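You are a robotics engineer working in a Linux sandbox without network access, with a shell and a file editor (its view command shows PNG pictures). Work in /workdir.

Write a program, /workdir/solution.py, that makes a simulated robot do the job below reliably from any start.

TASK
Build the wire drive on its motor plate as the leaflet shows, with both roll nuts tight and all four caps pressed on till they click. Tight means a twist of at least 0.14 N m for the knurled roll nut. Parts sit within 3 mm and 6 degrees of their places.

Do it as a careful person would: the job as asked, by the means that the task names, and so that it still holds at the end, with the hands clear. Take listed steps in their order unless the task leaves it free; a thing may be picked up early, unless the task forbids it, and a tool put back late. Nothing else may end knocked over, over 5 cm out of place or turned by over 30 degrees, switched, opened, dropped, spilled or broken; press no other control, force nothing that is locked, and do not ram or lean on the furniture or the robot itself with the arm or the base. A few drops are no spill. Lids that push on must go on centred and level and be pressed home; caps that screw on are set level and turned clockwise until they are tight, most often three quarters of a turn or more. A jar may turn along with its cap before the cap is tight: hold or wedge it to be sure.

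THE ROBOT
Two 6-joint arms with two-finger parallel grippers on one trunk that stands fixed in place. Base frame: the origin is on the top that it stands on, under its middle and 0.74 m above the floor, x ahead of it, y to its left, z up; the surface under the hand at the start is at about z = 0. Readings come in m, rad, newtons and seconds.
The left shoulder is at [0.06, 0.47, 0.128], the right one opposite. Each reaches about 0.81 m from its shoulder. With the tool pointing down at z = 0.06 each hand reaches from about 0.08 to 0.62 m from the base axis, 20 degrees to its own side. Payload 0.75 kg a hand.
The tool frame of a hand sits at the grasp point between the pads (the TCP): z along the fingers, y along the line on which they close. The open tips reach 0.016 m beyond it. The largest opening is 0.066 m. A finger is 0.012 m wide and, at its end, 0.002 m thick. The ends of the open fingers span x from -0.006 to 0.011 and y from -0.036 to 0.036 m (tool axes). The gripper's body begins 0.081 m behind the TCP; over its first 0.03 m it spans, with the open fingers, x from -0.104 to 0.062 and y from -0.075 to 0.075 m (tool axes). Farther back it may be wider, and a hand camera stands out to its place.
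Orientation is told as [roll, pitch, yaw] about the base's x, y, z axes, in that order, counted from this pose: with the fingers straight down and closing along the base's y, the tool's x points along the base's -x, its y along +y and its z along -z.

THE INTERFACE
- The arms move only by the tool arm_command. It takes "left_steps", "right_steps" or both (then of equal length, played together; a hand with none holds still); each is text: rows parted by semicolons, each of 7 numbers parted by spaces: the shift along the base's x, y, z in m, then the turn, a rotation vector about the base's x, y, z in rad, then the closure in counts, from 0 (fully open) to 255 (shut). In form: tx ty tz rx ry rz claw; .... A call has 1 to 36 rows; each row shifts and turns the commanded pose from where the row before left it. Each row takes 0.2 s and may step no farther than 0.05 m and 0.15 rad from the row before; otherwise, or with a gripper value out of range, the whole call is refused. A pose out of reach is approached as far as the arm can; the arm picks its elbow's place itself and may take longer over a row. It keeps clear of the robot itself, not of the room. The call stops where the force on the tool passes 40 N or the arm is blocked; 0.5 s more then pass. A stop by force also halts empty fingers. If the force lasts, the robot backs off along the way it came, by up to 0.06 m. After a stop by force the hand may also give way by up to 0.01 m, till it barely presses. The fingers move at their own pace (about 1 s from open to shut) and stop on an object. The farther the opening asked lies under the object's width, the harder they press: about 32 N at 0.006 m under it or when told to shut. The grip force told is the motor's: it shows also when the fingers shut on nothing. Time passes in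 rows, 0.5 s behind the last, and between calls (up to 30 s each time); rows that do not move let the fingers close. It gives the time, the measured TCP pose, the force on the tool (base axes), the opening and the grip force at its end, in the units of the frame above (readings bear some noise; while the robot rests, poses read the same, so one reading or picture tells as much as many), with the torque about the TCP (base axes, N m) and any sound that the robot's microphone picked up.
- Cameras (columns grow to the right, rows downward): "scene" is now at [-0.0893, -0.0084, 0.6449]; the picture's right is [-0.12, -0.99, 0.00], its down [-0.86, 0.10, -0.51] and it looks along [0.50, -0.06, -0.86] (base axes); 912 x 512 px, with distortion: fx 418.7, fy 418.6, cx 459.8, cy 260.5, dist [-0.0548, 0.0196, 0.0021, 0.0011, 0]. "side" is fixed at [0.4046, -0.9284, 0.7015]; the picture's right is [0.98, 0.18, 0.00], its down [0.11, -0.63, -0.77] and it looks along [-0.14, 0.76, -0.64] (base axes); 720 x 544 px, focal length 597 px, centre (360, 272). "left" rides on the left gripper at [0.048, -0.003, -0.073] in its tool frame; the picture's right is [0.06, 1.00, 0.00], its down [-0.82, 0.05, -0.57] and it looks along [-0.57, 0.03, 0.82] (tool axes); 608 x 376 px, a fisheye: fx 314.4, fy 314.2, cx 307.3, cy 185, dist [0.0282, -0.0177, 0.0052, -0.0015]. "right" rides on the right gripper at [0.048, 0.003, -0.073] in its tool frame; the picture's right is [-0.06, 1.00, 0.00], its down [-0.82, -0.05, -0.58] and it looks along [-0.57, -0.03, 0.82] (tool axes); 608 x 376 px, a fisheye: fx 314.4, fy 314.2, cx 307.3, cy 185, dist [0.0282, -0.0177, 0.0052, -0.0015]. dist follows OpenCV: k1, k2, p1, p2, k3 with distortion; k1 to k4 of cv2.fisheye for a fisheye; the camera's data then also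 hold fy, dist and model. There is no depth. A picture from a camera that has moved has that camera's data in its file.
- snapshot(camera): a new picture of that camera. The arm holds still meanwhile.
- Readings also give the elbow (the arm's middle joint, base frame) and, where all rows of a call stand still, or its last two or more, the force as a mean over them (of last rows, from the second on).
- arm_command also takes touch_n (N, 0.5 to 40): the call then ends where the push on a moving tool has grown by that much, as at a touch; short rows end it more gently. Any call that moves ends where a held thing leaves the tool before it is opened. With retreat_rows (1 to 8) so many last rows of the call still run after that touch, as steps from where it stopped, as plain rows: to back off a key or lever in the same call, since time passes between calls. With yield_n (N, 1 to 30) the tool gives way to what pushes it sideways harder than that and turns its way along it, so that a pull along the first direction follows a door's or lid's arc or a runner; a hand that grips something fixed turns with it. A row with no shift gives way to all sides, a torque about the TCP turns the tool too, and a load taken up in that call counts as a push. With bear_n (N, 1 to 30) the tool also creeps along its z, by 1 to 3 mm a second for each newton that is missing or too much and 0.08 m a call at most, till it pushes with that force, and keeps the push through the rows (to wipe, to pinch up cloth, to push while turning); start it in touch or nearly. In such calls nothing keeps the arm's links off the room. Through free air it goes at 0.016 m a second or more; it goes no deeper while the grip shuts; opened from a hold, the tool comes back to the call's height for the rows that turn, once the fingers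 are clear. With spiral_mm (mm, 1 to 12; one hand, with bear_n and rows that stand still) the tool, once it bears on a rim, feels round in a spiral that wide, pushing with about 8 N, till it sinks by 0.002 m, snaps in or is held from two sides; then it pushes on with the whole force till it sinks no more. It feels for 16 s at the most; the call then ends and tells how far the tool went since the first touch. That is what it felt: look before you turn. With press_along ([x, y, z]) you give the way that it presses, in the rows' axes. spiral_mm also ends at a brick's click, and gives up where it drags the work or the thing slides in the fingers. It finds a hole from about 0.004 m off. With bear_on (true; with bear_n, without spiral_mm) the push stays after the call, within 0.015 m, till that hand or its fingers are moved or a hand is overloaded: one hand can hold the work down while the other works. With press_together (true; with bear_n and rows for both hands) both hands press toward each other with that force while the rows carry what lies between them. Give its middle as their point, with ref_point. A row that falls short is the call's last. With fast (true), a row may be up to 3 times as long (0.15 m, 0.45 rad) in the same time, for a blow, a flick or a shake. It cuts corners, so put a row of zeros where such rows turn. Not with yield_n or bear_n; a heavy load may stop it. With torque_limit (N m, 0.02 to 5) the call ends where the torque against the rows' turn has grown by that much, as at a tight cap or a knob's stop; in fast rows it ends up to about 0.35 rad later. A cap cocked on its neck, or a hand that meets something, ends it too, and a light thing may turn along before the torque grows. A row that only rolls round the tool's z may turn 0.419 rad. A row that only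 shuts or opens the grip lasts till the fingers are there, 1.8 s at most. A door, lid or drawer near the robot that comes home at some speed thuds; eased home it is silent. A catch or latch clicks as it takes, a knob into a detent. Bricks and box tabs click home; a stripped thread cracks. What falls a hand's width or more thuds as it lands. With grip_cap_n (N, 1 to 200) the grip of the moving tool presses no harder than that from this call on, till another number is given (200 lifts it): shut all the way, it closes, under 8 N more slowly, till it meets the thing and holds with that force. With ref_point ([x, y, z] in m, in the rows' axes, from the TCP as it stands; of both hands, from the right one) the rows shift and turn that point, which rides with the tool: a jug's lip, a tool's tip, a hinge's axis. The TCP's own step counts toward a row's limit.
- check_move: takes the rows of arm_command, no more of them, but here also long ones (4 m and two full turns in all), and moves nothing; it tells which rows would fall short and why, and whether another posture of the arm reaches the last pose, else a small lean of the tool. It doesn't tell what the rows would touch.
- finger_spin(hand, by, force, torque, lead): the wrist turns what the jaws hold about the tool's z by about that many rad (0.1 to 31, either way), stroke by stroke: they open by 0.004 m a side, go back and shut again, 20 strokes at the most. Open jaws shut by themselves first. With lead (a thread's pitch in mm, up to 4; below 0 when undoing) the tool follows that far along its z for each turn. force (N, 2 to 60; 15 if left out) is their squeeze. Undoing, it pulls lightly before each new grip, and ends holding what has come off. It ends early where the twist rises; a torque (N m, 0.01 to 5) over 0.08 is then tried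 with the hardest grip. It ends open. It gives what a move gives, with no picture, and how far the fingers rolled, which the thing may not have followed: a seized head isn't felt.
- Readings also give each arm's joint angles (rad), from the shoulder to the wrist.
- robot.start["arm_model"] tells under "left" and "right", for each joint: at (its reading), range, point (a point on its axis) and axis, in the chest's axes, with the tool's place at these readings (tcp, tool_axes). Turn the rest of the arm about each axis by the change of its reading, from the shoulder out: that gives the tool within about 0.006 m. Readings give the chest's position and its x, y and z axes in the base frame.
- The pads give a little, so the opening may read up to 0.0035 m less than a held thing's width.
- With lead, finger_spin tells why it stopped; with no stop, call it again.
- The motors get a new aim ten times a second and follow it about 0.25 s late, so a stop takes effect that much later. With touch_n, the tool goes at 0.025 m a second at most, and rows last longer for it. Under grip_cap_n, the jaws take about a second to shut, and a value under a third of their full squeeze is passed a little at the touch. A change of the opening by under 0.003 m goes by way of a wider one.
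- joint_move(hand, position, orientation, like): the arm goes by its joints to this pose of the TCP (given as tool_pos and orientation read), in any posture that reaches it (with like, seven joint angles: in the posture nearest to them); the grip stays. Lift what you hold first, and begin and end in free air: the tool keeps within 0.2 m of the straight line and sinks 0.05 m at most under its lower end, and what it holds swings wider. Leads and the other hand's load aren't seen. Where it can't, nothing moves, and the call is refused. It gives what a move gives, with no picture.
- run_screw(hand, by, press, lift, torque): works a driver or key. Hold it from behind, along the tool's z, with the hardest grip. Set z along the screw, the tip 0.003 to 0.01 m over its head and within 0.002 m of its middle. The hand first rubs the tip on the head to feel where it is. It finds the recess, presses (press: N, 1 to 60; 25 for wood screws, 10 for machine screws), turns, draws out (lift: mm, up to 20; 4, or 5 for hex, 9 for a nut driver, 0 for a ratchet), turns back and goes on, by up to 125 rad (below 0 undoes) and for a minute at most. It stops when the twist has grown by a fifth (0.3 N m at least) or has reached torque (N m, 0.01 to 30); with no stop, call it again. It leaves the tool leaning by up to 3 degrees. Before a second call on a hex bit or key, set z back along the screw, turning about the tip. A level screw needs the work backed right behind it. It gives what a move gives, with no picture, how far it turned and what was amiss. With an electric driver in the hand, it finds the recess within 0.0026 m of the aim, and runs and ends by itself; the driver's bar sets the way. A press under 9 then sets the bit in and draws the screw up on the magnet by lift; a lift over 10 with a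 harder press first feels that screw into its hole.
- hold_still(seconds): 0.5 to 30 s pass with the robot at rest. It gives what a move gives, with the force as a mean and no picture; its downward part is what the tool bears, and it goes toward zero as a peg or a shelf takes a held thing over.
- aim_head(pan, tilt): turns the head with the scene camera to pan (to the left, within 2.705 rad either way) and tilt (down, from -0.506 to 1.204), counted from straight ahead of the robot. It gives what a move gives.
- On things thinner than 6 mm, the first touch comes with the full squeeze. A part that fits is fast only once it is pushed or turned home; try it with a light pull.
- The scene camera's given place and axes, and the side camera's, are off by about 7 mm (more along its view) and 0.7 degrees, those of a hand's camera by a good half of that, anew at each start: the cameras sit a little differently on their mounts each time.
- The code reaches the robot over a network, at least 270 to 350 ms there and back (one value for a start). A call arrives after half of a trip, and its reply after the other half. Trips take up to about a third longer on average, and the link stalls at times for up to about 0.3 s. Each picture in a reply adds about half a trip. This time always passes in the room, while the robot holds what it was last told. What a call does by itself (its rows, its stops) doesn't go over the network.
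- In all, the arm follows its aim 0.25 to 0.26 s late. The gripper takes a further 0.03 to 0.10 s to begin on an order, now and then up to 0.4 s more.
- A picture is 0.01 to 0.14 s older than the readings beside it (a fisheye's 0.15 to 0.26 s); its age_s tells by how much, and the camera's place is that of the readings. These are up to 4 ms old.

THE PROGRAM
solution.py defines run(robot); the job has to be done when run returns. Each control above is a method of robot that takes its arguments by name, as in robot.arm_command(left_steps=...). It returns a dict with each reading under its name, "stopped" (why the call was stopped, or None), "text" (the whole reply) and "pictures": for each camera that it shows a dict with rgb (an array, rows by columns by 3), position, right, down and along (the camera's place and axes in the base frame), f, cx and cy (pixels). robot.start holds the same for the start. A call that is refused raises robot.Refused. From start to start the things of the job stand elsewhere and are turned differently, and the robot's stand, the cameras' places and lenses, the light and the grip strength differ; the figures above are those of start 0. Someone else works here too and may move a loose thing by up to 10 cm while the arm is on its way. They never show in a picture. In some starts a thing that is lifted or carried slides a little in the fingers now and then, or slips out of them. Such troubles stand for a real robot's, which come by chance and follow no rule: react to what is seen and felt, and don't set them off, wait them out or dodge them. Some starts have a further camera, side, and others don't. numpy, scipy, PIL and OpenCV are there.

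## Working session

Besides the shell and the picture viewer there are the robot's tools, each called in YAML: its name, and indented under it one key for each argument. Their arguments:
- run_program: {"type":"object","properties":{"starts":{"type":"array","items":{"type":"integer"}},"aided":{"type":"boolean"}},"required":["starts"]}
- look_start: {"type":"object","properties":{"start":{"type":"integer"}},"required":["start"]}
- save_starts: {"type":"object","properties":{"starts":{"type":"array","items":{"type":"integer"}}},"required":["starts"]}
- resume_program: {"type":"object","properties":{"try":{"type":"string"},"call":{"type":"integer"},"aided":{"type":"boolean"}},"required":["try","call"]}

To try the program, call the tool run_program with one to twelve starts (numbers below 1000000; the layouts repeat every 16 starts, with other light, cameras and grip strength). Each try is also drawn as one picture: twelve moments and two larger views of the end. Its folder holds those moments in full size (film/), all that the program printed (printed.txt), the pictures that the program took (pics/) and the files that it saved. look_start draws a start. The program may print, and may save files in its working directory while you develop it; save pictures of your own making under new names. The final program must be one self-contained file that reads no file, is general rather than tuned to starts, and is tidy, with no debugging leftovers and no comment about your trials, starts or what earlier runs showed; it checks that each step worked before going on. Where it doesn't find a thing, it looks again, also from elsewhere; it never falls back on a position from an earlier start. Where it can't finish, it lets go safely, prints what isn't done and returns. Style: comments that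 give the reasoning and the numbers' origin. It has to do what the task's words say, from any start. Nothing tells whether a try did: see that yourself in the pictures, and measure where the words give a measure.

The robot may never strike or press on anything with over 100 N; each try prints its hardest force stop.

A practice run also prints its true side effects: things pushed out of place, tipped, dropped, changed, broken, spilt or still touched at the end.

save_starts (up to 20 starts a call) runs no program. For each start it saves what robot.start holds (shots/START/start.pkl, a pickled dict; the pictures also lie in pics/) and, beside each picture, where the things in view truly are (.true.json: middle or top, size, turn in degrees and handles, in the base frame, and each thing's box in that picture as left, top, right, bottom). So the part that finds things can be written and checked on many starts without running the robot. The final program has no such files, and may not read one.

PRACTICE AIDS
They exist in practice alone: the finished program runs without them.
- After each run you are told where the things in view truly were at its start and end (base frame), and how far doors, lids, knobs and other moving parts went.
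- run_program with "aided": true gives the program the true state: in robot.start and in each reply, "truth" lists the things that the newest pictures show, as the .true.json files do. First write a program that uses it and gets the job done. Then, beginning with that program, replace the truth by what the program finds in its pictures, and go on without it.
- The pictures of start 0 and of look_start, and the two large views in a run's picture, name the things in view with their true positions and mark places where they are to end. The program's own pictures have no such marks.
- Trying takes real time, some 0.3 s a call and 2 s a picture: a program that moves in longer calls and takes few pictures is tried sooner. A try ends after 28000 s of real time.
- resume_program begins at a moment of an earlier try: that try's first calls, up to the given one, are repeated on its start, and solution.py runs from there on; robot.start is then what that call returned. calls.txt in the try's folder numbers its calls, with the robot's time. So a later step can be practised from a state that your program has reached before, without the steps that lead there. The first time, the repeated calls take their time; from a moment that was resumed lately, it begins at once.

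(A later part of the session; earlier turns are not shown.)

```bash
cd /workdir; cat src/c_edges.py src/d_models.py
```

```text
from b_shapes import *


# ----------------------------------------------------------------------------------------------
# Fitting a shape's pose to the edges in a picture
# ----------------------------------------------------------------------------------------------

def contrast_table():
    """For each pair of materials, the way the colour must change from the first to the second (0: any way).

    Black is darker than anything under any light, and paint keeps its hue; bare metal may look like anything.
    """
    paints = ("red", "orange", "yellow", "brass", "blue", "green")
    table = np.zeros((len(MATERIALS), len(MATERIALS), 3), np.float32)
    for a, first in enumerate(MATERIALS):
        for b, second in enumerate(MATERIALS):
            change = np.subtract(COLOURS[second], COLOURS[first]).astype(float)
            dark = [name in ("black", "finger") for name in (first, second)]
            if first == second or all(dark) or "hole" in (first, second):
                continue
            if {first, second} == {"blue", "table"}:
                table[a, b] = unit(change)
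            elif first in paints or second in paints:
                table[a, b] = unit(change - change.mean())
            elif any(dark) and "steel" not in (first, second):
                table[a, b] = unit(change)
    return table


CONTRAST = contrast_table()


def gradients(picture):
    """Colour change per pixel along columns and rows, relative to the brightness nearby."""
    if not hasattr(picture, "slopes"):
        image = cv2.GaussianBlur(picture.rgb.astype(np.float32), (0, 0), 0.6)
        level = cv2.blur(image.mean(axis=2), (25, 25))[..., None] + 50.0
        picture.slopes = [cv2.Scharr(image, -1, *order) * (5.0 / level) for order in ((1, 0), (0, 1))]
    return picture.slopes


def edge_strength(along_columns, along_rows, normal, contrast):
    """How strongly the colour changes across an edge's normal, in the expected sense and not along the edge."""
    nx, ny = normal[..., :1], normal[..., 1:]
    across, along = along_columns * nx + along_rows * ny, along_rows * nx - along_columns * ny
    size = np.sqrt(np.einsum("...c,...c->...", across, across))
    askew = np.sqrt(np.einsum("...c,...c->...", along, along))
    sense = np.einsum("...c,...c->...", across, np.broadcast_to(contrast, across.shape)) >= -0.05 * size
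    return size, np.maximum(size - 1.3 * askew, 0) * sense


def saturate(strength):
    """0 for the grain of a picture (under 2 levels per pixel), towards 1 for any clear edge."""
    strength = np.maximum(strength - 2.0, 0)
    return strength / (strength + 6.0)


class Outline:
    """The edges that `bodies`, a list of (shape, pose in a common frame), show with that frame at `frame`."""

    def __init__(self, picture, bodies, frame, others=(), creases=0.4):
        self.picture = picture
        rows = np.vstack([np.c_[apply(at, shape.edges[:, :3]),
                                (shape.edges[:, 3:12].reshape(-1, 3) @ at[:3, :3].T).reshape(-1, 9),
                                shape.edges[:, 12], np.full(len(shape.edges), b), shape.edge_solid]
                          for b, (shape, at) in enumerate(bodies)])
        view = inverse(frame)[:3, 3] - rows[:, :3]
        first, second = np.sum(rows[:, 6:9] * view, axis=1) > 0, np.sum(rows[:, 9:12] * view, axis=1) > 0
        rows = rows[np.where(rows[:, 12] > 0, first != second, first | second)]
        points = apply(frame, rows[:, :3])
        pixels = picture.project(points)
        inside = np.all((pixels > 4) & (pixels < (picture.width - 5, picture.height - 5)), axis=1)
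        rows, points, pixels = rows[inside], points[inside], pixels[inside]
        tangent = unit(picture.project(points + rows[:, 3:6] @ frame[:3, :3].T * 1e-5) - pixels)
        normal = np.c_[-tangent[:, 1], tangent[:, 0]]

        # A ray to either side of each sample tells whether it is in view and what it parts.
        scene = [(shape, frame @ at) for shape, at in bodies] + list(others)
        rays = picture.rays(np.vstack([pixels - 1.2 * normal, pixels + 1.2 * normal])) if len(rows) else points
        depth, body, solid, material, face = (np.stack(np.split(value, 2)) for value in cast(scene, rays))
        distance = np.linalg.norm(points, axis=1)
        own = (body == rows[:, 13]) & (solid == rows[:, 14])
        slack = 0.0015 + 4 * distance / picture.focal[0]
        visible = own.any(axis=0) & np.all(own | (depth > distance - slack), axis=0)
        visible &= np.all(material != MATERIAL["unknown"], axis=0)
        folded = (np.sum(face[0] * face[1], axis=1) < 0.8) | (depth.max(axis=0) > distance + 2 * slack)
        weight = np.where(material[0] != material[1], 1.0, creases * folded) * visible
        keep = weight > 0
        self.points, self.pixels, self.normal, self.weight = rows[keep, :3], pixels[keep], normal[keep], weight[keep]
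        self.material = material[:, keep]
        self.body = rows[keep, 13].astype(int)
        self.contrast = CONTRAST[self.material[0], self.material[1]]

    def shift_scores(self, reach, samples=160):
        """The mean edge response for every shift of the whole outline by up to `reach` pixels."""
        size = 2 * reach + 1
        total = np.zeros((size, size), np.float32)
        chosen = np.unique(np.linspace(0, len(self.points) - 1, samples).astype(int)) if len(self.points) else []
        slopes = gradients(self.picture)
        for i in chosen:
            column, row = np.rint(self.pixels[i]).astype(int) - reach
            top, left = max(row, 0), max(column, 0)
            windows = [slope[top:row + size, left:column + size] for slope in slopes]
            response = saturate(edge_strength(*windows, self.normal[i].astype(np.float32), self.contrast[i])[1])
            total[top - row:top - row + response.shape[0], left - column:left - column + response.shape[1]] += (
                self.weight[i] * response)
        return cv2.GaussianBlur(total, (0, 0), 1.0) / max(self.weight[chosen].sum(), 1.0)

    def candidates(self, reach):
        """Offsets along each normal at which the picture has an edge, and how clear each one is."""
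        offsets = np.arange(-reach, reach + 0.01, 0.5)
        grid = (self.pixels[:, None] + offsets[None, :, None] * self.normal[:, None]).astype(np.float32)
        samples = [cv2.remap(slope, grid, None, cv2.INTER_CUBIC) for slope in gradients(self.picture)]
        size, strength = edge_strength(*samples, self.normal[:, None], self.contrast[:, None])
        before, middle, after = size[:, :-4], size[:, 2:-2], size[:, 4:]
        peak = (middle >= size[:, 1:-3]) & (middle > size[:, 3:-1])
        fine = 0.5 * (after - before) / np.maximum(2 * middle - before - after, 1e-3)
        return offsets[2:-2] + np.clip(fine, -0.5, 0.5), saturate(strength[:, 2:-2]) * peak


class Fit:
    """A fitted pose, the information matrix of its step (own axes), and the share of edges that were found."""

    def __init__(self, frame, information=np.zeros((6, 6)), score=0.0, count=0):
        self.frame, self.information, self.score, self.count = frame, information, score, count


def pixel_slopes(picture, frame, points):
    """Pixels of points and their derivatives by a step of the frame."""
    seen = apply(frame, points)
    pixels = picture.project(seen)
    by_shift = np.stack([(picture.project(seen + frame[:3, k] * 1e-5) - pixels) / 1e-5 for k in range(3)], axis=2)
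    return pixels, np.concatenate([by_shift, np.cross(points[:, None], by_shift)], axis=2)


def sure(*sigmas):
    """Information matrix from standard deviations."""
    return np.diag(1.0 / np.square(sigmas))


def fit_edges(picture, bodies, frame, prior, others=(), search=0, creases=0.4, centre=None, widths=(3.0, 1.2)):
    """Moves `frame` (in the camera's axes) till the bodies' edges lie on the picture's.

    `prior` is the information about the pose `centre` (the start, if left out); `search` is how many pixels
    the whole outline is first slid about; `widths` are the pixel distances within which edges attract.
    """
    centre = frame if centre is None else centre
    noise = 1.2                                # px; neighbouring samples share their errors
    if search:
        outline = Outline(picture, bodies, frame, others, creases)
        if len(outline.points) < 8:
            return Fit(frame)
        scores = outline.shift_scores(search)
        shift = np.array(np.unravel_index(scores.argmax(), scores.shape)[::-1]) - search
        for _ in range(2):
            pixels, slopes = pixel_slopes(picture, frame, outline.points)
            slopes = slopes.reshape(-1, 6)
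            frame = nudged(frame, np.linalg.solve(slopes.T @ slopes / len(pixels) * 4 + prior,
                                                  slopes.T @ (outline.pixels + shift - pixels).ravel() / len(pixels) * 4))
    result = Fit(frame)
    for width in widths:
        outline = Outline(picture, bodies, frame, others, creases)
        if len(outline.points) < 8:
            return Fit(frame)
        places, clearness = outline.candidates(math.ceil(2.5 * width) + 1)
        every = np.arange(len(places))
        for sigma in width * np.array([1.0, 0.85, 0.7, 0.6, 0.5, 0.5]):
            pixels, slopes = pixel_slopes(picture, frame, outline.points)
            gaps = places - np.sum((pixels - outline.pixels) * outline.normal, axis=1)[:, None]
            pull = clearness * np.exp(-0.5 * (gaps / sigma) ** 2)
            best = pull.argmax(axis=1)
            gap, weight = gaps[every, best], pull[every, best] * outline.weight / noise ** 2
            across = np.einsum("nk,nkj->nj", outline.normal, slopes)
            information = across.T @ (across * weight[:, None])
            frame = nudged(frame, np.linalg.solve(information + prior,
                                                  across.T @ (weight * gap) + prior @ step_between(frame, centre)))
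        found = np.minimum(clearness[every, best] * 2.0, 1.0) * np.exp(-0.5 * gap ** 2)
        result = Fit(frame, information, float(found @ outline.weight / outline.weight.sum()), len(found))
        result.outline, result.gap, result.found, result.weight = outline, gap, found, weight
    return result
from c_edges import *


# ----------------------------------------------------------------------------------------------
# The kit, the hand and the surroundings. All sizes are in mm, measured by fitting these very
# shapes to hand-camera pictures. The plate's frame has its origin in the middle guide's socket
# on the top face, with x towards the leaflet.
# ----------------------------------------------------------------------------------------------

PLATE_HEIGHT = 69 * MM


def plate_shape():
    def outline(z):
        angles = np.array([0, 26, 64, 90]) * DEG
        centres = ((82.1, 102.5), (-52.75, 102.5), (-52.75, -102.5), (82.1, -102.5))
        return [(x + 9.2 * math.cos(a + k * math.pi / 2), y + 9.2 * math.sin(a + k * math.pi / 2), z)
                for k, (x, y) in enumerate(centres) for a in angles]

    def cheeks(x, y, yaw, half, inner, outer, height):
        """Two walls that face each other, each with its lead-in."""
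        wall = Solid([rectangle(-half, half, inner, outer, 0), rectangle(-half, half, inner, outer, height - 2.35),
                      rectangle(-half, half, outer - 0.1, outer, height)], "black")
        return [wall.moved((x, y, 0), rot_z((yaw + turn) * DEG)) for turn in (0, 180)]

    solids = [Solid([outline(-6), outline(0)], "plate", 3.0), block(-66.1, 95.2, -122.2, 122.2, -70.5, -64.6, "base", 4.0),
              disc(9.25, 0, 3.1, "plate", -34), turned([(5.66, 0), (5.66, 19.7)], "plate", -34, corners=4),
              turned([(5.66, 19.7), (3.54, 22.2)], "steel", -34, corners=4)]
    for y in (-90, 0, 90):
        solids += cheeks(0, y, 0, 9.35, 9.5, 12.34, 8.4) + cheeks(0, y, 90, 9.5, 6.3, 9.35, 8.4)
    for side in (1, -1):
        solids += cheeks(25.9, 69 * side, 90, 3.6, 6.0, 9.7, 10.7)
        solids.append(block(19.9, 31.9, 69 * side - 3.6, 69 * side + 3.6, 0, 1.0, "black"))
        for x in (46.4, 77.4):
            solids += cheeks(x, 84 * side, 0, 3.5, 8.65, 12.2, 19.8)
            solids.append(block(x - 3.5, x + 3.5, 84 * side - 8.65, 84 * side + 8.65, 0, 8.9, "black"))
        solids += [disc(3.15, 0, 1.2, "steel", -50.8, 100.7 * side), disc(8.4, 0, 3.1, "plate", 19, 40 * side),
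                   disc(11.2, 0, 3.1, "plate", -20, 40 * side), disc(4.9, 0, 26, "plate", -20, 40 * side),
                   turned([(3.9, 26), (1.9, 30.3)], "steel", -20, 40 * side),
                   disc(9.5, 0, 3.1, "plate", 60, 20 * side), disc(3.9, 0, 28.9, "plate", 60, 20 * side),
                   turned([(3.9, 28.9), (2.05, 31.4)], "steel", 60, 20 * side)]
    return Shape(solids)


def teeth(count, root, tip, root_half, tip_half, height, material):
    tooth = Solid([[(root - 0.5, -root_half, z), (tip, -tip_half, z), (tip, tip_half, z), (root - 0.5, root_half, z)]
                   for z in (0, height)], material, 2.0)
    return [tooth.moved(rotation=rot_z(2 * math.pi * k / count)) for k in range(count)]


def guide_solids(material, noses):
    return [block(-5.75, 5.75, -8.75, 8.75, 0, 30, material)] + [
        turned([(3.9, 8.75), (1.7, 8.75 + abs(length))], material).moved((0, 0, 18), rot_x(-math.copysign(90, length) * DEG))
        for length in noses]


def pressure_arm_solids(material, side):
    """The origin is the pivot. `side` is 1 for the arm on the left and -1 for its mirror image."""
    return [disc(8.8, 0, 21, material), disc(4.3, 18, 21.03, "hole"),
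            block(0, 45.6, -6.3, 6.3, 0, 8.6, material).moved(rotation=rot_z(math.atan2(20 * side, -41))),
            disc(9.3, 0, 9.3, material, -41, 20 * side),
            turned([(4.95, 9.3), (4.95, 25.8), (3.55, 28.5)], "steel", -41, 20 * side),
            block(-38.8, -29, 20 * side, 64 * side, 0, 8.6, material),
            block(-38.7, -29.1, 58 * side, 69.8 * side, 0, 20, material)]


def tensioner_solids():
    return [solid.moved((0, 0, 11), rot_y(90 * DEG)) for solid in (
        turned([(11.9, 16.85), (11.9, 33)], "red", corners=8), disc(8.1, -23.7, 16.85, "steel"),
        turned([(11.9, -27.8), (11.9, -23.7)], "steel", corners=8), disc(3.9, -33, -27.8, "steel"))]


class Grip:
    """Where a part can be pinched: over (x, y), with the fingertips down to the height `floor`.

    `yaw` is that of the hand, in degrees (0 closes along the part's y; None for any), `width` what lies between.
    """

    def __init__(self, width, floor, yaw=None, x=0.0, y=0.0, fitting=True):
        self.width, self.point = width * MM, np.array([x, y, floor]) * MM
        self.yaws = np.arange(0, 360, 15) * DEG if yaw is None else np.array([yaw, yaw + 180]) * DEG
        self.fitting = fitting                 # firm enough to fit the part, not just to move it


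class Kind:
    """A kind of part. Its frame is under its bore or middle, turned as the plate's when it is fitted.

    `period` is the turn in degrees after which it looks the same (0: round), and `lead` how far above its seat
    it first meets its pin or socket.
    """

    def __init__(self, name, solids, period, lead, *grips):
        self.name, self.shape, self.period, self.lead, self.grips = name, Shape(solids), period * DEG, lead * MM, grips


PLATE = plate_shape()
PINION = Kind("motor pinion", [disc(13.9, 0, 8.4, "black"), disc(8.3, 8.4, 23.5, "black"),
                               block(-4.1, 4.1, -4.1, 4.1, 22.5, 23.53, "hole")]
              + teeth(16, 13.9, 17.9, 1.63, 0.25, 8.4, "black"), 90, 19.5, Grip(16.6, 11))
GEAR = Kind("drive gear", [disc(23.8, 0, 9.6, "steel"), disc(10, 9.6, 21.2, "steel"), disc(5.35, 20, 21.23, "hole")]
            + teeth(26, 23.8, 27.8, 0.8, 0.4, 9.6, "steel"), 360 / 26, 27.5, Grip(20, 12))
FEED_ROLL = Kind("feed roll", [disc(19.7, 0, 11.8, "steel"), disc(18.5, 10, 11.82, "red"), disc(10.6, 10, 11.84, "steel")],
                 0, 17.5, Grip(40, 2))
NUT = Kind("roll nut", [disc(13.4, 6, 15, "black"), disc(8.5, 0, 6, "black")], 0, 6, Grip(26, 4))
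GUIDE_GRIPS = Grip(12, 16, 90), Grip(18, 23, 0, fitting=False)
OUTLET_GUIDE = Kind("outlet guide", guide_solids("brass", [16]), 360, 8.5, *GUIDE_GRIPS)
MIDDLE_GUIDE = Kind("middle guide", guide_solids("blue", [7, -7]), 180, 8.5, *GUIDE_GRIPS)
INLET_GUIDE = Kind("inlet guide", guide_solids("white", [-16]), 360, 8.5, *GUIDE_GRIPS)
YELLOW_ARM = Kind("yellow pressure arm", pressure_arm_solids("yellow", -1), 360, 28.5, Grip(17.6, 10.5))
ORANGE_ARM = Kind("orange pressure arm", pressure_arm_solids("orange", 1), 360, 28.5, Grip(17.6, 10.5))
PIVOT_CAP = Kind("pivot cap", [turned([(8.5, 0), (8.5, 10.2), (6.7, 13.2)], "white")], 0, 8, Grip(17, 2))
PRESSURE_ROLL = Kind("pressure roll", [disc(17.85, 0, 12, "steel"), disc(14.8, 9, 12.02, "base"),
                                       disc(9, 9, 12.04, "steel"), disc(5.6, 9, 12.06, "hole")], 0, 20, Grip(36, 2))
ROLL_CAP = Kind("roll cap", [turned([(9.5, 0), (9.5, 10.2), (7.7, 13.2)], "green")], 0, 8, Grip(19, 2))
TENSIONER = Kind("spring tensioner", tensioner_solids(), 360, 11, Grip(16.2, 4, 0, x=-2))

# The leaflet's steps 2 to 11, each part with its seat on the plate.
STEPS = [(kind, pose(np.array(seat) * MM)) for kind, *seats in (
    (PINION, (-34, 0, 3)),
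    (GEAR, (-20, -40, 3), (-20, 40, 3)),
    (FEED_ROLL, (-20, -40, 13), (-20, 40, 13)),
    (NUT, (-20, -40, 25), (-20, 40, 25)),
    (OUTLET_GUIDE, (0, -90, 0)), (MIDDLE_GUIDE, (0, 0, 0)), (INLET_GUIDE, (0, 90, 0)),
    (YELLOW_ARM, (60, -20, 3)), (ORANGE_ARM, (60, 20, 3)),
    (PIVOT_CAP, (60, -20, 24), (60, 20, 24)),
    (PRESSURE_ROLL, (19, -40, 13), (19, 40, 13)),
    (ROLL_CAP, (19, -40, 25), (19, 40, 25)),
    (TENSIONER, (65, -84, 6), (65, 84, 6)),
) for seat in seats]
KINDS = list(dict.fromkeys(kind for kind, _ in STEPS))

# One finger in the tool's axes, with its pad at y = 0: the wedge whose edges are fitted, and its rounder root.
FINGER = Shape([Solid([rectangle(-19.3, 18.3, 5.0, 24.6, -35), rectangle(-1.26, 8.69, 0, 1.7, 14.8)], "finger", 1.2)])
FINGER_ROOT = Shape([Solid([rectangle(-28, 31, 3, 25, -62), rectangle(-28, 31, 3, 25, -42),
                            rectangle(-22, 23, 3, 23, -32)], "unknown", 50)])
# What needs room, after the robot's description: a finger, and the rail, wrist, bracket and camera.
FINGER_HULL = Shape([Solid([rectangle(-28, 31, 0, 28, -81), rectangle(-28, 31, 0, 28, -42),
                            rectangle(-3, 10, 0, 2, 16)], "unknown", 50)])
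HAND = Shape([block(-22, 28, -75, 75, -112, -81, "unknown", 50), block(-40, 35, -40, 40, -235, -105, "unknown", 50),
              block(-104, -30, -28, 28, -160, -90, "unknown", 50), block(25, 66, -14, 14, -100, -68, "unknown", 50)])
FINGERTIP = np.array([3.0, 0, 16.0]) * MM      # the middle of the fingers' ends
FINGERTIP_HALF = 5 * MM

# The leaflet, an A3 card, leans away from the plate; its frame is in the middle of its foot.
LEAFLET_LEAN = rot_y(25 * DEG)
LEAFLET = Shape([block(0, 4, -210, 210, 0, 297, "white", 6.0).moved(rotation=LEAFLET_LEAN)])


def finger_poses(width):
    return [pose((0, width / 2, 0)), pose((0, -width / 2, 0), np.diag([1.0, -1.0, 1.0]))]
```

```bash
cd /workdir; cat src/e_calibration.py src/f_arm.py src/g_bench.py
```

```text
from d_models import *


# ----------------------------------------------------------------------------------------------
# Calibration. The motors' readings are off by some degrees and the hand cameras by some mm, anew
# at each start. Every sighting of the fingers, the plate or a part on the table narrows that down.
# ----------------------------------------------------------------------------------------------

class Thing:
    """Something that rests at a known height and lean; its place and yaw are estimated."""

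    def __init__(self, kind, frame):
        self.kind, self.frame = kind, frame


class Calibration:
    PRIOR = np.array([20, 15, 15, 60, 25, 50, 3, 3, 3, 5, 5, 5]) * 1e-3    # six joints (rad), the mount (m, rad)
    ENCODER = 0.9e-3                           # rad: steps of 1.5 mrad and a little backlash

    def __init__(self, arms):
        self.arms = list(arms)
        self.sightings = []

    @staticmethod
    def slopes(arm, angles, frame):
        """How a pose seems to step (in its own axes) in the hand camera as each of the arm's 12 errors grows."""
        links = arm.kinematics.links(angles + arm.errors[:6])
        camera = links[-1] @ arm.mount
        frame = links[-1] if frame is None else frame
        axes = np.vstack([[link[:3, axis] for link, axis in zip(links, Kinematics.AXES)], np.zeros((3, 3)), camera[:3, :3].T])
        shifts = np.cross(axes, frame[:3, 3] - np.array([link[:3, 3] for link in links[:6] + [camera] * 6]))
        shifts[6:9] = camera[:3, :3].T
        return -np.vstack([(shifts @ frame[:3, :3]).T, (axes @ frame[:3, :3]).T]), inverse(camera) @ frame

    def add(self, arm, angles, thing, fit, size):
        """Takes in a fit of a thing that is about 2 `size` across; `thing` is None for the arm's own fingers."""
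        ray = inverse(fit.frame)[:3, 3]
        doubt = np.zeros((6, 6))               # errors that all edge samples share: blur, the shape's own faults
        doubt[:3, :3] = np.outer(ray, ray) * (0.2 * MM / size) ** 2 + np.eye(3) * (0.15 * MM) ** 2
        doubt[3:, 3:] = np.eye(3) * (0.2 * MM / size) ** 2
        if thing is not None:
            by_joint = self.slopes(arm, angles, thing.frame)[0][:, :6]
            doubt += by_joint @ by_joint.T * self.ENCODER ** 2
        information = np.linalg.solve(np.eye(6) + fit.information @ doubt, fit.information)
        self.sightings.append((arm, angles, thing, fit.frame, information))
        self.solve()

    def solve(self, rounds=3):
        things = list(dict.fromkeys(thing for _, _, thing, _, _ in self.sightings if thing is not None))
        first = 12 * len(self.arms)
        for number in range(rounds):
            weights = np.r_[np.tile(self.PRIOR ** -2.0, len(self.arms)), np.tile([1.0, 1.0, 10.0], len(things))]
            normal = np.diag(weights)
            pull = -weights * np.r_[np.concatenate([arm.errors for arm in self.arms]), np.zeros(3 * len(things))]
            for count, (arm, angles, thing, seen, information) in enumerate(self.sightings, 1):
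                slopes, expected = self.slopes(arm, angles, None if thing is None else thing.frame)
                columns = 12 * self.arms.index(arm) + np.arange(12)
                if thing is None:
                    slopes[:, :6] = 0
                else:
                    axes = thing.frame[:3, :3]
                    slopes = np.c_[slopes, np.r_[axes[0], 0, 0, 0], np.r_[axes[1], 0, 0, 0], np.r_[0, 0, 0, axes[2]]]
                    columns = np.r_[columns, first + 3 * things.index(thing) + np.arange(3)]
                gap = step_between(expected, seen)
                # A sighting that disagrees with the rest fades; the newest gets one round to make its case.
                fresh = number == 0 and count == len(self.sightings)
                weighted = slopes.T @ information / (1.0 if fresh else 1 + gap @ information @ gap / 20)
                normal[np.ix_(columns, columns)] += weighted @ slopes
                pull[columns] += weighted @ gap
            covariance = np.linalg.inv(normal)
            change = covariance @ pull
            for i, arm in enumerate(self.arms):
                own = slice(12 * i, 12 * i + 12)
                arm.errors, arm.doubt = arm.errors + change[own], covariance[own, own]
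            for thing, (x, y, yaw) in zip(things, change[first:].reshape(-1, 3)):
                thing.frame = pose(thing.frame[:3, 3] + (x, y, 0), rot_z(yaw) @ thing.frame[:3, :3])
from e_calibration import *


# ----------------------------------------------------------------------------------------------
# One arm
# ----------------------------------------------------------------------------------------------

class Setback(Exception):
    """A step went wrong in a way that another attempt may mend."""


class Arm:
    """Moves an arm by true poses, making up for the errors of its readings and for its soft, sticky joints."""

    OPEN = 66 * MM
    STIFFNESS = np.array([43, 265, 227, 78, 37, 10.4])     # N m / rad of the servos

    def __init__(self, robot, side):
        self.robot, self.side = robot, side
        self.kinematics = Kinematics(robot.start, side)
        self.errors, self.doubt = np.zeros(12), np.diag(Calibration.PRIOR ** 2)
        self.take(robot.start)
        self.told_mount = inverse(self.tool) @ Picture(robot.start["pictures"][side]).told
        self.opening = self.OPEN               # as commanded; `width` is what is read
        self.aim = None                        # the joint angles that the servos are told, where known
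        self.aim_is_exact = False
        self.sense = np.zeros(6, int)          # the way each joint last turned
        self.habit = np.zeros((3, 6))          # lag beyond the rule, for each sense

    def take(self, reply):
        self.readings = reply[self.side + "_joint angles"]
        self.angles = self.kinematics.from_readings(self.readings)
        self.width = reply[self.side + "_gripper_width"]
        self.force = np.array(reply[self.side + "_wrist_force"], float)
        self.moment = np.array(reply[self.side + "_moment"], float)
        return reply

    @property
    def mount(self):
        return nudged(self.told_mount, self.errors[6:])

    @property
    def tool(self):
        return self.tool_at(self.angles)

    def tool_at(self, angles):
        return self.kinematics.tool(angles + self.errors[:6])

    def angles_for(self, tool, margin=0.03):
        """What the joints read at a true pose; None where the arm can't get there."""
        angles = self.kinematics.solve(tool)
        if angles is None:
            return None
        angles = wrap(angles - self.errors[:6])
        # The robot won't straighten the elbow to under 0.15 rad, and a straight wrist would spin the forearm.
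        bent = min(angles[2], angles[4]) > 0.2 + margin
        return angles if bent and self.kinematics.within_limits(angles, margin) else None

    def lag(self, angles, sense):
        """Reading minus aim at rest: the sag under the arm's weight, less the friction's play (both measured)."""
        links = self.kinematics.links(angles)
        outward = np.array([math.cos(angles[0]), math.sin(angles[0]), 0])
        elbow, wrist, tip = ((links[i][:3, 3] - links[0][:3, 3]) @ outward for i in (2, 4, 6))
        sag = np.array([0, 37 * wrist, 28 * (wrist - elbow), 0, 2 + 150 * (tip - wrist), 0])
        play = np.array([3, 1.5 + 25 * wrist, 7.5, 4, 3.5, 2.7])
        return (sag - sense * play) * 1e-3 + self.habit[sense, np.arange(6)]

    def lose_aim(self):
        """After a stop, or a call that moves the arm by itself, the commanded pose can only be guessed."""
        self.sense = np.zeros(6, int)
        self.aim, self.aim_is_exact = self.angles - self.lag(self.angles, self.sense), False

    def renew_aim(self):
        """Rows count from the commanded pose; joint_move sets that outright. For free air only."""
        self.lose_aim()
        tool = self.kinematics.tool(self.aim)
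        turn = tool[:3, :3] @ FINGERS_DOWN
        orientation = [math.atan2(turn[2, 1], turn[2, 2]), -math.asin(turn[2, 0]), yaw_of(turn)]
        try:
            reply = self.robot.joint_move(hand=self.side, position=tool[:3, 3].tolist(), orientation=orientation,
                                          like=self.readings)
        except self.robot.Refused as refusal:
            log("joint_move refused", refusal)  # dev
            return
        self.aim_is_exact = not self.take(reply)["stopped"]

    def send(self, aims, **options):
        """Commands a row for each aim (more where a step is too long). A stop is a setback."""
        rows, last = [], self.kinematics.tool(self.aim)
        claw = 255 * (1 - min(self.opening / self.OPEN, 1.0))
        for aim in aims:
            tool = self.kinematics.tool(aim)
            step = np.r_[tool[:3, 3] - last[:3, 3], rotvec(tool[:3, :3] @ last[:3, :3].T)]
            count = 1 + int(max(np.linalg.norm(step[:3]) / 0.049, np.linalg.norm(step[3:]) / 0.149))
            rows += [" ".join("%.6f" % value for value in step / count) + " %.0f" % claw] * count
            last = tool
        DBG['servo'].append(dict(side=self.side, n=DBG['n'] + 1, q0=self.angles, aim0=self.aim, aims=np.array(aims), sense=self.sense.copy(), exact=self.aim_is_exact, caller=traceback.extract_stack()[-2].name, calls=(len(rows) + 35) // 36))  # dev
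        self.aim, heard = aims[-1], ""
        for first in range(0, len(rows), 36):
            steps = {self.side + "_steps": "; ".join(rows[first:first + 36])}
            reply = self.take(self.robot.arm_command(**steps, **options))
            heard += reply["text"]
            if reply["stopped"]:
                self.lose_aim()
                raise Setback("the %s arm stopped: %s" % (self.side, reply["stopped"]))
        return heard

    def aims_along(self, path, pushes=0.0):
        """The aims that take the joints through `path`, while the tool pushes down by so many newtons."""
        aims, settled, self.sense = [], self.angles.copy(), np.zeros(6, int)
        for angles, push in zip(path, np.broadcast_to(pushes, len(path))):
            turning = np.abs(angles - settled) > 0.0007        # half a step of the encoders
            self.sense[turning] = np.sign(angles - settled)[turning]
            settled[turning] = angles[turning]
            strain = -push * self.kinematics.jacobian(angles + self.errors[:6])[2] / self.STIFFNESS
            if push:
                self.sense[1:3] = np.sign(strain[1:3])
            aims.append(settled - self.lag(settled, self.sense) + strain)
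        return aims

    def follow(self, path):
        """Goes through joint angles in free air, and learns from where the joints come to rest."""
        self.send(self.aims_along(path))
        if self.aim_is_exact:
            surprise = self.angles - self.aim - self.lag(self.angles, self.sense)
            log("   follow", len(path), self.sense, np.round(surprise * 1000, 1), np.round((self.tool - self.tool_at(path[-1]))[:3, 3] * 1000, 1), level=2)  # dev
            if np.abs(surprise).max() > 0.03:
                self.lose_aim()
                raise Setback("the %s arm fell short" % self.side)
            self.habit[self.sense, np.arange(6)] += 0.1 * np.clip(surprise, -0.004, 0.004) * (self.sense != 0)

    def line(self, goal, pace, start=None, least=4):
        """Joint angles along the straight line to a pose, `pace` metres apart."""
        start = self.tool if start is None else start
        step = step_between(start, goal)
        count = max(least, math.ceil(np.linalg.norm(step[:3]) / pace), math.ceil(np.linalg.norm(step[3:]) / 0.12))
        path = [self.angles_for(nudged(start, step * (i + 1) / count), 0.0) for i in range(count)]
        if any(angles is None for angles in path):
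            raise Setback("out of the %s arm's reach" % self.side)
        return path

    def go(self, goal, pace=12 * MM):
        self.follow(eased(self.angles, self.line(goal, pace, least=2)))

    def trim(self, goal, point, tolerance=0.4 * MM):
        """Brings a point (tool axes) over its place in `goal` by waist and wrist alone, which stick the least."""
        for _ in range(3):
            tool = self.tool
            gap = apply(goal, point) - apply(tool, point)
            if np.linalg.norm(gap[:2]) < tolerance:
                return
            jacobian = self.kinematics.jacobian(self.angles + self.errors[:6])
            slopes = jacobian[:3] + np.cross(jacobian[3:].T, tool[:3, :3] @ point).T
            change = np.zeros(6)
            change[[0, 4]] = np.linalg.solve(slopes[:2, [0, 4]], gap[:2])
            self.follow([self.angles + change * share for share in (0.6, 0.9, 1.0)])

    def set_opening(self, opening):
        self.opening = opening
        self.send(self.aims_along([self.angles]))


def eased(start, path):
    """The path with its last step taken ever more slowly, so that no joint coasts past its aim."""
    before = path[-2] if len(path) > 1 else start
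    return path[:-1] + [before + (path[-1] - before) * share for share in (0.55, 0.85, 1.0)]
from f_arm import *


# ----------------------------------------------------------------------------------------------
# What is where, and the room that the hand has
# ----------------------------------------------------------------------------------------------

def grid(*axes):
    return np.stack(np.meshgrid(*axes, indexing="ij"), -1).reshape(-1, len(axes))


# The robot's own parts on the table: the head's post, which leans backwards, and an arm's foot and turret.
POST = Shape([disc(50, 0, 25, "unknown"), disc(38, 0, 75, "unknown"),
              Solid([turned([(24, 0), (24, 1)], "unknown", x).rings[0] / MM + (0, 0, z) for x, z in ((0, 0), (-75, 400))],
                    "unknown", 12)])
FOOT = Shape([turned([(110, 0), (110, 22)], "unknown", corners=8), disc(72, 0, 80, "unknown"),
              disc(58, 80, 160, "unknown"), block(-195, -60, -50, 50, 0, 80, "unknown", 8)])


class Bench:
    """The plate, the parts that are fitted on it (kind, seat) and those that lie about."""

    def __init__(self, arms):
        self.plate = self.leaflet = None
        self.fitted, self.loose = [], []
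        self.robot_bodies = [(POST, np.eye(4))] + [(FOOT, pose((*arm.kinematics.shoulder[:2], 0))) for arm in arms]
        # Points on the large flat faces and on the stand under the plate, which edges alone don't cover.
        self.card = grid([0], np.arange(-0.21, 0.211, 0.01), np.arange(0, 0.3, 0.01)) @ LEAFLET_LEAN.T
        self.faces = np.vstack([grid(np.linspace(-0.056, 0.086, 19), np.linspace(-0.106, 0.106, 27), [0]),
                                grid([-0.056, 0.086], np.linspace(-0.106, 0.106, 27), np.arange(-0.06, 0, 0.01)),
                                grid(np.linspace(-0.056, 0.086, 19), [-0.106, 0.106], np.arange(-0.06, 0, 0.01))])

    def assembly(self):
        """The plate with what is fitted, in the plate's frame."""
        return [(PLATE, np.eye(4))] + [(kind.shape, seat) for kind, seat in self.fitted]

    def bodies(self, but=None):
        return ([(shape, self.plate.frame @ at) for shape, at in self.assembly()] + [(LEAFLET, self.leaflet)]
                + [(part.kind.shape, part.frame) for part in self.loose if part is not but] + self.robot_bodies)

    def room(self, but=None):
        return Room(np.vstack([apply(at, shape.cloud) for shape, at in self.bodies(but)]
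                              + [apply(self.plate.frame, self.faces), apply(self.leaflet, self.card)]))


class Room:
    """Tells how far the hand stays from a cloud of points on everything that it must not touch."""

    AMPLE = 30 * MM

    def __init__(self, points):
        self.points, self.tree = points, cKDTree(points)

    def around(self, position, radius=0.3):
        near = np.linalg.norm(self.points[:, :2] - position[:2], axis=1) < radius
        return Room(np.vstack([self.points[near], [9.0, 9.0, 9.0]]))

    def gaps(self, tool, opening):
        """The least distance of the fingers, and of the rest of the hand; `AMPLE` at most."""
        local = (self.points - tool[:3, 3]) @ tool[:3, :3]
        local = local[(local[:, 2] < 0.016 + self.AMPLE) & (np.abs(local[:, 1]) < 0.075 + self.AMPLE)
                      & (np.abs(local[:, 0] + 0.02) < 0.085 + self.AMPLE)]
        hand = HAND.distance(local[local[:, 2] < self.AMPLE - 0.068]).min(initial=self.AMPLE)
        local[:, 1] = np.abs(local[:, 1]) - opening / 2
        return (FINGER_HULL.distance(local).min(initial=self.AMPLE),
                min(hand, apply(tool, HAND.corners)[:, 2].min(), apply(tool, FINGER_HULL.corners[:8])[:, 2].min()))

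    def gap_of(self, shape, frame):
        return min(self.AMPLE, self.tree.query(apply(frame, shape.cloud[::4]), distance_upper_bound=self.AMPLE)[0].min())
```

```bash
cd /workdir; cat src/h_planning.py src/i_finding.py
```

```text
from g_bench import *


# ----------------------------------------------------------------------------------------------
# Planning: which arm grips a part how, and by which way it travels
# ----------------------------------------------------------------------------------------------

PICK_SLACK = 14 * MM                           # how much wider than the part the fingers come down
RELEASE_SLACK = 7 * MM                         # and how much wider they open among the parts on the plate
HOVER = 22 * MM                                # a part waits this far over what it will meet first


class Grasp:
    """The tool's pose in a part's frame. It may lean about the line on which the fingers close."""

    def __init__(self, grip, yaw, lean):
        self.grip, self.lean = grip, lean
        turn = rot_z(yaw) @ rot_y(lean) @ FINGERS_DOWN
        bite = 3 * MM                          # the pads bear this far behind their ends
        height = bite * math.cos(lean) + FINGERTIP_HALF * abs(math.sin(lean))
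        self.frame = pose(grip.point + height * UP - turn @ (FINGERTIP - bite * UP), turn)


class Plan:
    """One carry. `goal` is where the part is left: its seat, or a spot on the table from which it goes on."""

    def __init__(self, cost, arm, grasp, goal, final):
        self.cost, self.arm, self.grasp, self.goal, self.final = cost, arm, grasp, goal, final


def posture_cost(arm, tool, rise):
    """Infinite unless the arm reaches a pose and can rise straight from it; it grows towards the limits."""
    low, high = arm.angles_for(tool, 0.15), arm.angles_for(shifted(tool, rise * UP), 0.15)
    if low is None or high is None:
        return math.inf
    return 4 * max(0.0, 0.7 - high[2]) + 0.15 * abs(low[5]) + 2 * max(0.0, abs(low[5]) - 2.6)


def crowding_cost(room, tool, opening, least):
    """Infinite where the fingers would come within `least` of something, on the way down or at its end."""
    fingers, hand = np.min([room.gaps(shifted(tool, rise * UP), opening) for rise in (0, 0.015, 0.04)], axis=0)
    if fingers < least or hand < least + 2 * MM:
        return math.inf
    return 4 * math.exp(-(fingers - least) / (3 * MM)) + 4 * math.exp(-(hand - least) / (8 * MM))


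def pick_options(arms, room, part):
    """(cost, arm, grasp) for each way to take up a part, the cheapest first."""
    room, options = room.around(part.frame[:3, 3]), []
    for grip in part.kind.grips:
        for yaw, lean in grid(grip.yaws, np.arange(-40, 41, 10) * DEG):
            grasp = Grasp(grip, yaw, lean)
            tool = part.frame @ grasp.frame
            costs = [posture_cost(arm, tool, 0.035) for arm in arms]
            if min(costs) < math.inf:
                crowding = crowding_cost(room, tool, grip.width + PICK_SLACK, 2 * MM) + abs(lean) / (20 * DEG)
                options += [(cost + crowding, arm, grasp) for cost, arm in zip(costs, arms)]
    return sorted((option for option in options if option[0] < math.inf), key=lambda option: option[0])


class Seating:
    """The ways to bring a kind of part to its seat (in the base frame)."""

    def __init__(self, room, kind, seat):
        self.room, self.kind, self.seat, self.known = room.around(seat[:3, 3]), kind, seat, {}

    def best(self, arm, grasp):
        """The cost and the part's pose for the best of the turns in which it fits its seat."""
        # A nut is spun about the tool's axis, so that must be the nut's too.
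        if not grasp.grip.fitting or abs(grasp.lean) > (0 if self.kind is NUT else MOST_LEAN) + 0.01:
            return math.inf, None
        options = []
        for turn in np.arange(0, 2 * math.pi - 0.01, self.kind.period or 15 * DEG):
            goal = self.seat @ pose(rotation=rot_z(turn))
            tool = goal @ grasp.frame
            key = arm, grasp.grip, grasp.lean, round(yaw_of(tool) / (5 * DEG))
                cost = posture_cost(arm, tool, self.kind.lead + HOVER) + abs(grasp.lean) / (10 * DEG)
                if cost < math.inf:
                    cost += crowding_cost(self.room, tool, grasp.grip.width + RELEASE_SLACK, 0.5 * MM)
                self.known[key] = cost
            options.append((self.known[key], goal))
        return min(options, key=lambda option: option[0])


def free_spots(room, radius):
    """Spots on the table with room for a part and a hand, and a cost for their being cramped."""
    spots = grid(np.arange(0.08, 0.5, 0.015), np.arange(-0.42, 0.421, 0.015))
    any_thing = cKDTree(room.points[:, :2]).query(spots)[0] - radius
    tall_thing = cKDTree(room.points[room.points[:, 2] > 0.05, :2]).query(spots)[0]
    costs = 4 * np.exp(-any_thing / 0.015) + 12 * np.exp(-tall_thing / 0.03)
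    usable = (any_thing > 0.012) & (tall_thing > 0.04)
    return spots[usable], costs[usable]


def plan_carry(arms, room, part, seat, shunned=lambda arm, grasp: 0.0):
    """The best next carry for a part: to its seat if one grasp does it well, or else to a handier spot."""
    picks = sorted(((cost + shunned(arm, grasp), arm, grasp) for cost, arm, grasp in pick_options(arms, room, part)),
                   key=lambda option: option[0])
    if not picks:
        raise Setback("no hand can get at the " + part.kind.name)
    seating, best = Seating(room, part.kind, seat), Plan(math.inf, None, None, None, False)
    for cost, arm, grasp in picks:
        if cost < best.cost:
            more, goal = seating.best(arm, grasp)
            if cost + more < best.cost:
                best = Plan(cost + more, arm, grasp, goal, True)

    # From a free spot, the arm that reaches the seat best can take the part upright and at any yaw.
    grip = part.kind.grips[0]
    onward = {arm: min(seating.best(arm, Grasp(grip, yaw, 0.0))[0] for yaw in grip.yaws) + 3.0 for arm in arms}
    if picks[0][0] + min(onward.values()) < best.cost:
        spots, costs = free_spots(room, np.linalg.norm((part.kind.shape.corners - grip.point)[:, :2], axis=1).max())
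        reaches = {arm: np.linalg.norm(spots - arm.kinematics.shoulder[:2], axis=1) for arm in arms}
        costs = costs + np.min([onward[arm] + np.interp(reach, [0.18, 0.28, 0.52, 0.575, 0.58], [3, 0, 0, 1, 50])
                                for arm, reach in reaches.items()], axis=0)
        for giver in arms:
            handy = np.argsort(costs + np.interp(reaches[giver], [0.18, 0.28, 0.52, 0.575, 0.66], [3, 0, 0, 1, 6]))[:12]
            for cost, arm, grasp in [pick for pick in picks if pick[1] is giver][:12]:
                for i, yaw in ((i, yaw) for i in handy for yaw in np.arange(0, 360, 30) * DEG):
                    if cost + costs[i] >= best.cost:
                        continue
                    goal = pose((*spots[i], 0), rot_z(yaw))
                    total = cost + costs[i] + posture_cost(arm, goal @ grasp.frame, 0.035)
                    if total < best.cost:
                        total += crowding_cost(room, goal @ grasp.frame, grasp.grip.width + PICK_SLACK, 4 * MM)
                    if total < best.cost:
                        best = Plan(total, arm, grasp, goal, False)
    if best.arm is None:
        raise Setback("no way found to bring the %s to its seat" % part.kind.name)
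    return best


def climb(arm, tool, height):
    """Joint angles that raise the tool to a height, as straight up as the arm's reach allows."""
    path = []
    inward = unit((arm.kinematics.shoulder - tool[:3, 3]) * (1, 1, 0))
    while tool[2, 3] < height - 1e-4:
        tool = shifted(tool, min(0.025, height - tool[2, 3]) * UP)
        for _ in range(12):
            angles = arm.angles_for(tool, 0.0)
            if angles is not None and angles[2] > 0.4:
                break
            tool = shifted(tool, 5 * MM * inward)
        else:
            break
        path.append(angles)
    return path


def between(first, second):
    count = max(1, math.ceil(np.max(np.abs(second - first) / (0.08, 0.08, 0.12, 0.14, 0.12, 0.135))))
    return [first + (second - first) * (i + 1) / count for i in range(count)]


def route(arm, room, goal, load=None):
    """Joint angles from here to a pose: up, across and down, higher and closer in only where that is needed.

    `load` is the held shape and its pose in the tool's axes.
    """
    end = arm.angles_for(goal, 0.0)
    if end is None:
        raise Setback("out of the %s arm's reach" % arm.side)

    def drawn_in(angles, radius):
        tool = arm.tool_at(angles)
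        outward = (tool[:3, 3] - arm.kinematics.shoulder) * (1, 1, 0)
        reach = np.linalg.norm(outward)
        result = arm.angles_for(shifted(tool, outward * (np.clip(reach, 0.22, radius) / reach - 1)), 0.0)
        return angles if result is None else result

    def least_gap(path):
        tools = [arm.tool_at(angles) for angles in path]
        return min(min(*room.gaps(tool, arm.opening), room.gap_of(load[0], tool @ load[1]) if load else 1.0)
                   for tool in tools)

    options = []
    for height, radius in grid([0.17, 0.24, 0.32], [0.7, 0.45, 0.33, 0.23]):
        up, down = [arm.angles] + climb(arm, arm.tool, height), [end] + climb(arm, goal, height)
        corners = [up[-1], drawn_in(up[-1], radius), drawn_in(down[-1], radius), down[-1]]
        across = [angles for first, second in zip(corners, corners[1:]) if np.abs(second - first).max() > 1e-4
                  for angles in between(first, second)] or [down[-1]]
        options.append((least_gap(across), up[1:] + across + down[-2::-1]))
        if options[-1][0] > 18 * MM:
            break
    gap, path = max(options, key=lambda option: option[0])
    if gap < 4 * MM:
        raise Setback("the %s arm has no clear way" % arm.side)
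    return eased(arm.angles, path)


MOST_LEAN = 20 * DEG
from h_planning import *


# ----------------------------------------------------------------------------------------------
# Finding the plate, the leaflet and the parts
# ----------------------------------------------------------------------------------------------

def find_plate(picture):
    """Fits the plate to a picture from the head, beginning where its black sockets and its rim match best."""
    cell, half = 3 * MM, 50
    xs, ys = np.arange(-0.05, 0.7, cell), np.arange(-0.5, 0.5, cell)
    pixels = picture.project(apply(inverse(picture.told), grid(xs, ys, [PLATE_HEIGHT + 5 * MM])))
    above = cv2.remap(picture.rgb[..., 2].astype(np.float32), pixels.reshape(len(xs), len(ys), 2).astype(np.float32),
                      None, cv2.INTER_LINEAR, borderMode=cv2.BORDER_REPLICATE)
    above = cv2.GaussianBlur(np.log(above + 15), (0, 0), 1.0)
    span = np.arange(-half, half + 1) * cell
    points, size = grid(span, span, [0.5 * MM]), (len(span), len(span))
    black = Shape(solid for solid in PLATE.solids if solid.material == MATERIAL["black"]).distance(points) < 2 * MM
    beyond_rim = Shape(PLATE.solids[:1]).distance(points - 3 * MM * UP)
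    pattern, mask = np.where(black, -2.0, 0.5 * (beyond_rim > 0)), beyond_rim < 12 * MM
    guesses = []
    for yaw in range(-180, 180, 4):
        turn = cv2.getRotationMatrix2D((half, half), yaw, 1)
        template, weight = (cv2.warpAffine(layer.reshape(size).astype(np.float32), turn, size) for layer in (pattern, mask))
        scores = np.nan_to_num(cv2.matchTemplate(above, template, cv2.TM_CCOEFF_NORMED, mask=weight), posinf=0)
        i, j = np.unravel_index(np.where(scores < 1, scores, 0).argmax(), scores.shape)
        guesses.append((scores[i, j], pose((xs[i + half], ys[j + half], PLATE_HEIGHT), rot_z(yaw * DEG))))
    return max((fit_edges(picture, [(PLATE, np.eye(4))], inverse(picture.told) @ guess,
                          sure(0.02, 0.02, 0.007, 0.012, 0.012, 0.1), search=6)
                for _, guess in sorted(guesses, key=lambda guess: -guess[0])[:5]), key=lambda fit: fit.score)


def find_leaflet(picture, camera, plate):
    """The leaflet's pose: it stands some 0.2 m behind the plate, more or less to one side."""
    fits = [fit_edges(picture, [(LEAFLET, np.eye(4))], inverse(camera) @ plate @ pose((0.2, y, -PLATE_HEIGHT)),
                      sure(0.03, 0.03, 0.001, 0.003, 0.003, 0.01), search=16, widths=(5, 2.5, 1.2))
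            for y in np.arange(-0.2, 0.21, 0.04)]
    best = max(fits, key=lambda fit: fit.score)
    log("leaflet", round(best.score, 2), np.round((inverse(plate) @ camera @ best.frame)[:3, 3], 3))  # dev
    return camera @ best.frame


class View:
    """A hand camera's picture with the arm's readings at that time."""

    def __init__(self, arm):
        self.arm, self.angles, self.width = arm, arm.angles, arm.width
        self.picture = Picture(arm.robot.snapshot(camera=arm.side)["pictures"][arm.side])

    @property
    def camera(self):
        return self.arm.tool_at(self.angles) @ self.arm.mount

    def fingers(self, shapes=(FINGER, FINGER_ROOT)):
        return [(shape, inverse(self.arm.mount) @ at) for at in finger_poses(self.width) for shape in shapes]

    def seen(self, bodies):
        to_camera = inverse(self.camera)
        return [(shape, to_camera @ at) for shape, at in bodies]

    def expect(self, frame, *sigmas):
        """A pose in the camera's axes, and the information about it: its own doubt joins the calibration's."""
        slopes, expected = Calibration.slopes(self.arm, self.angles, frame)
        return expected, np.linalg.inv(2 * slopes @ self.arm.doubt @ slopes.T + np.diag(np.square(sigmas)))
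```

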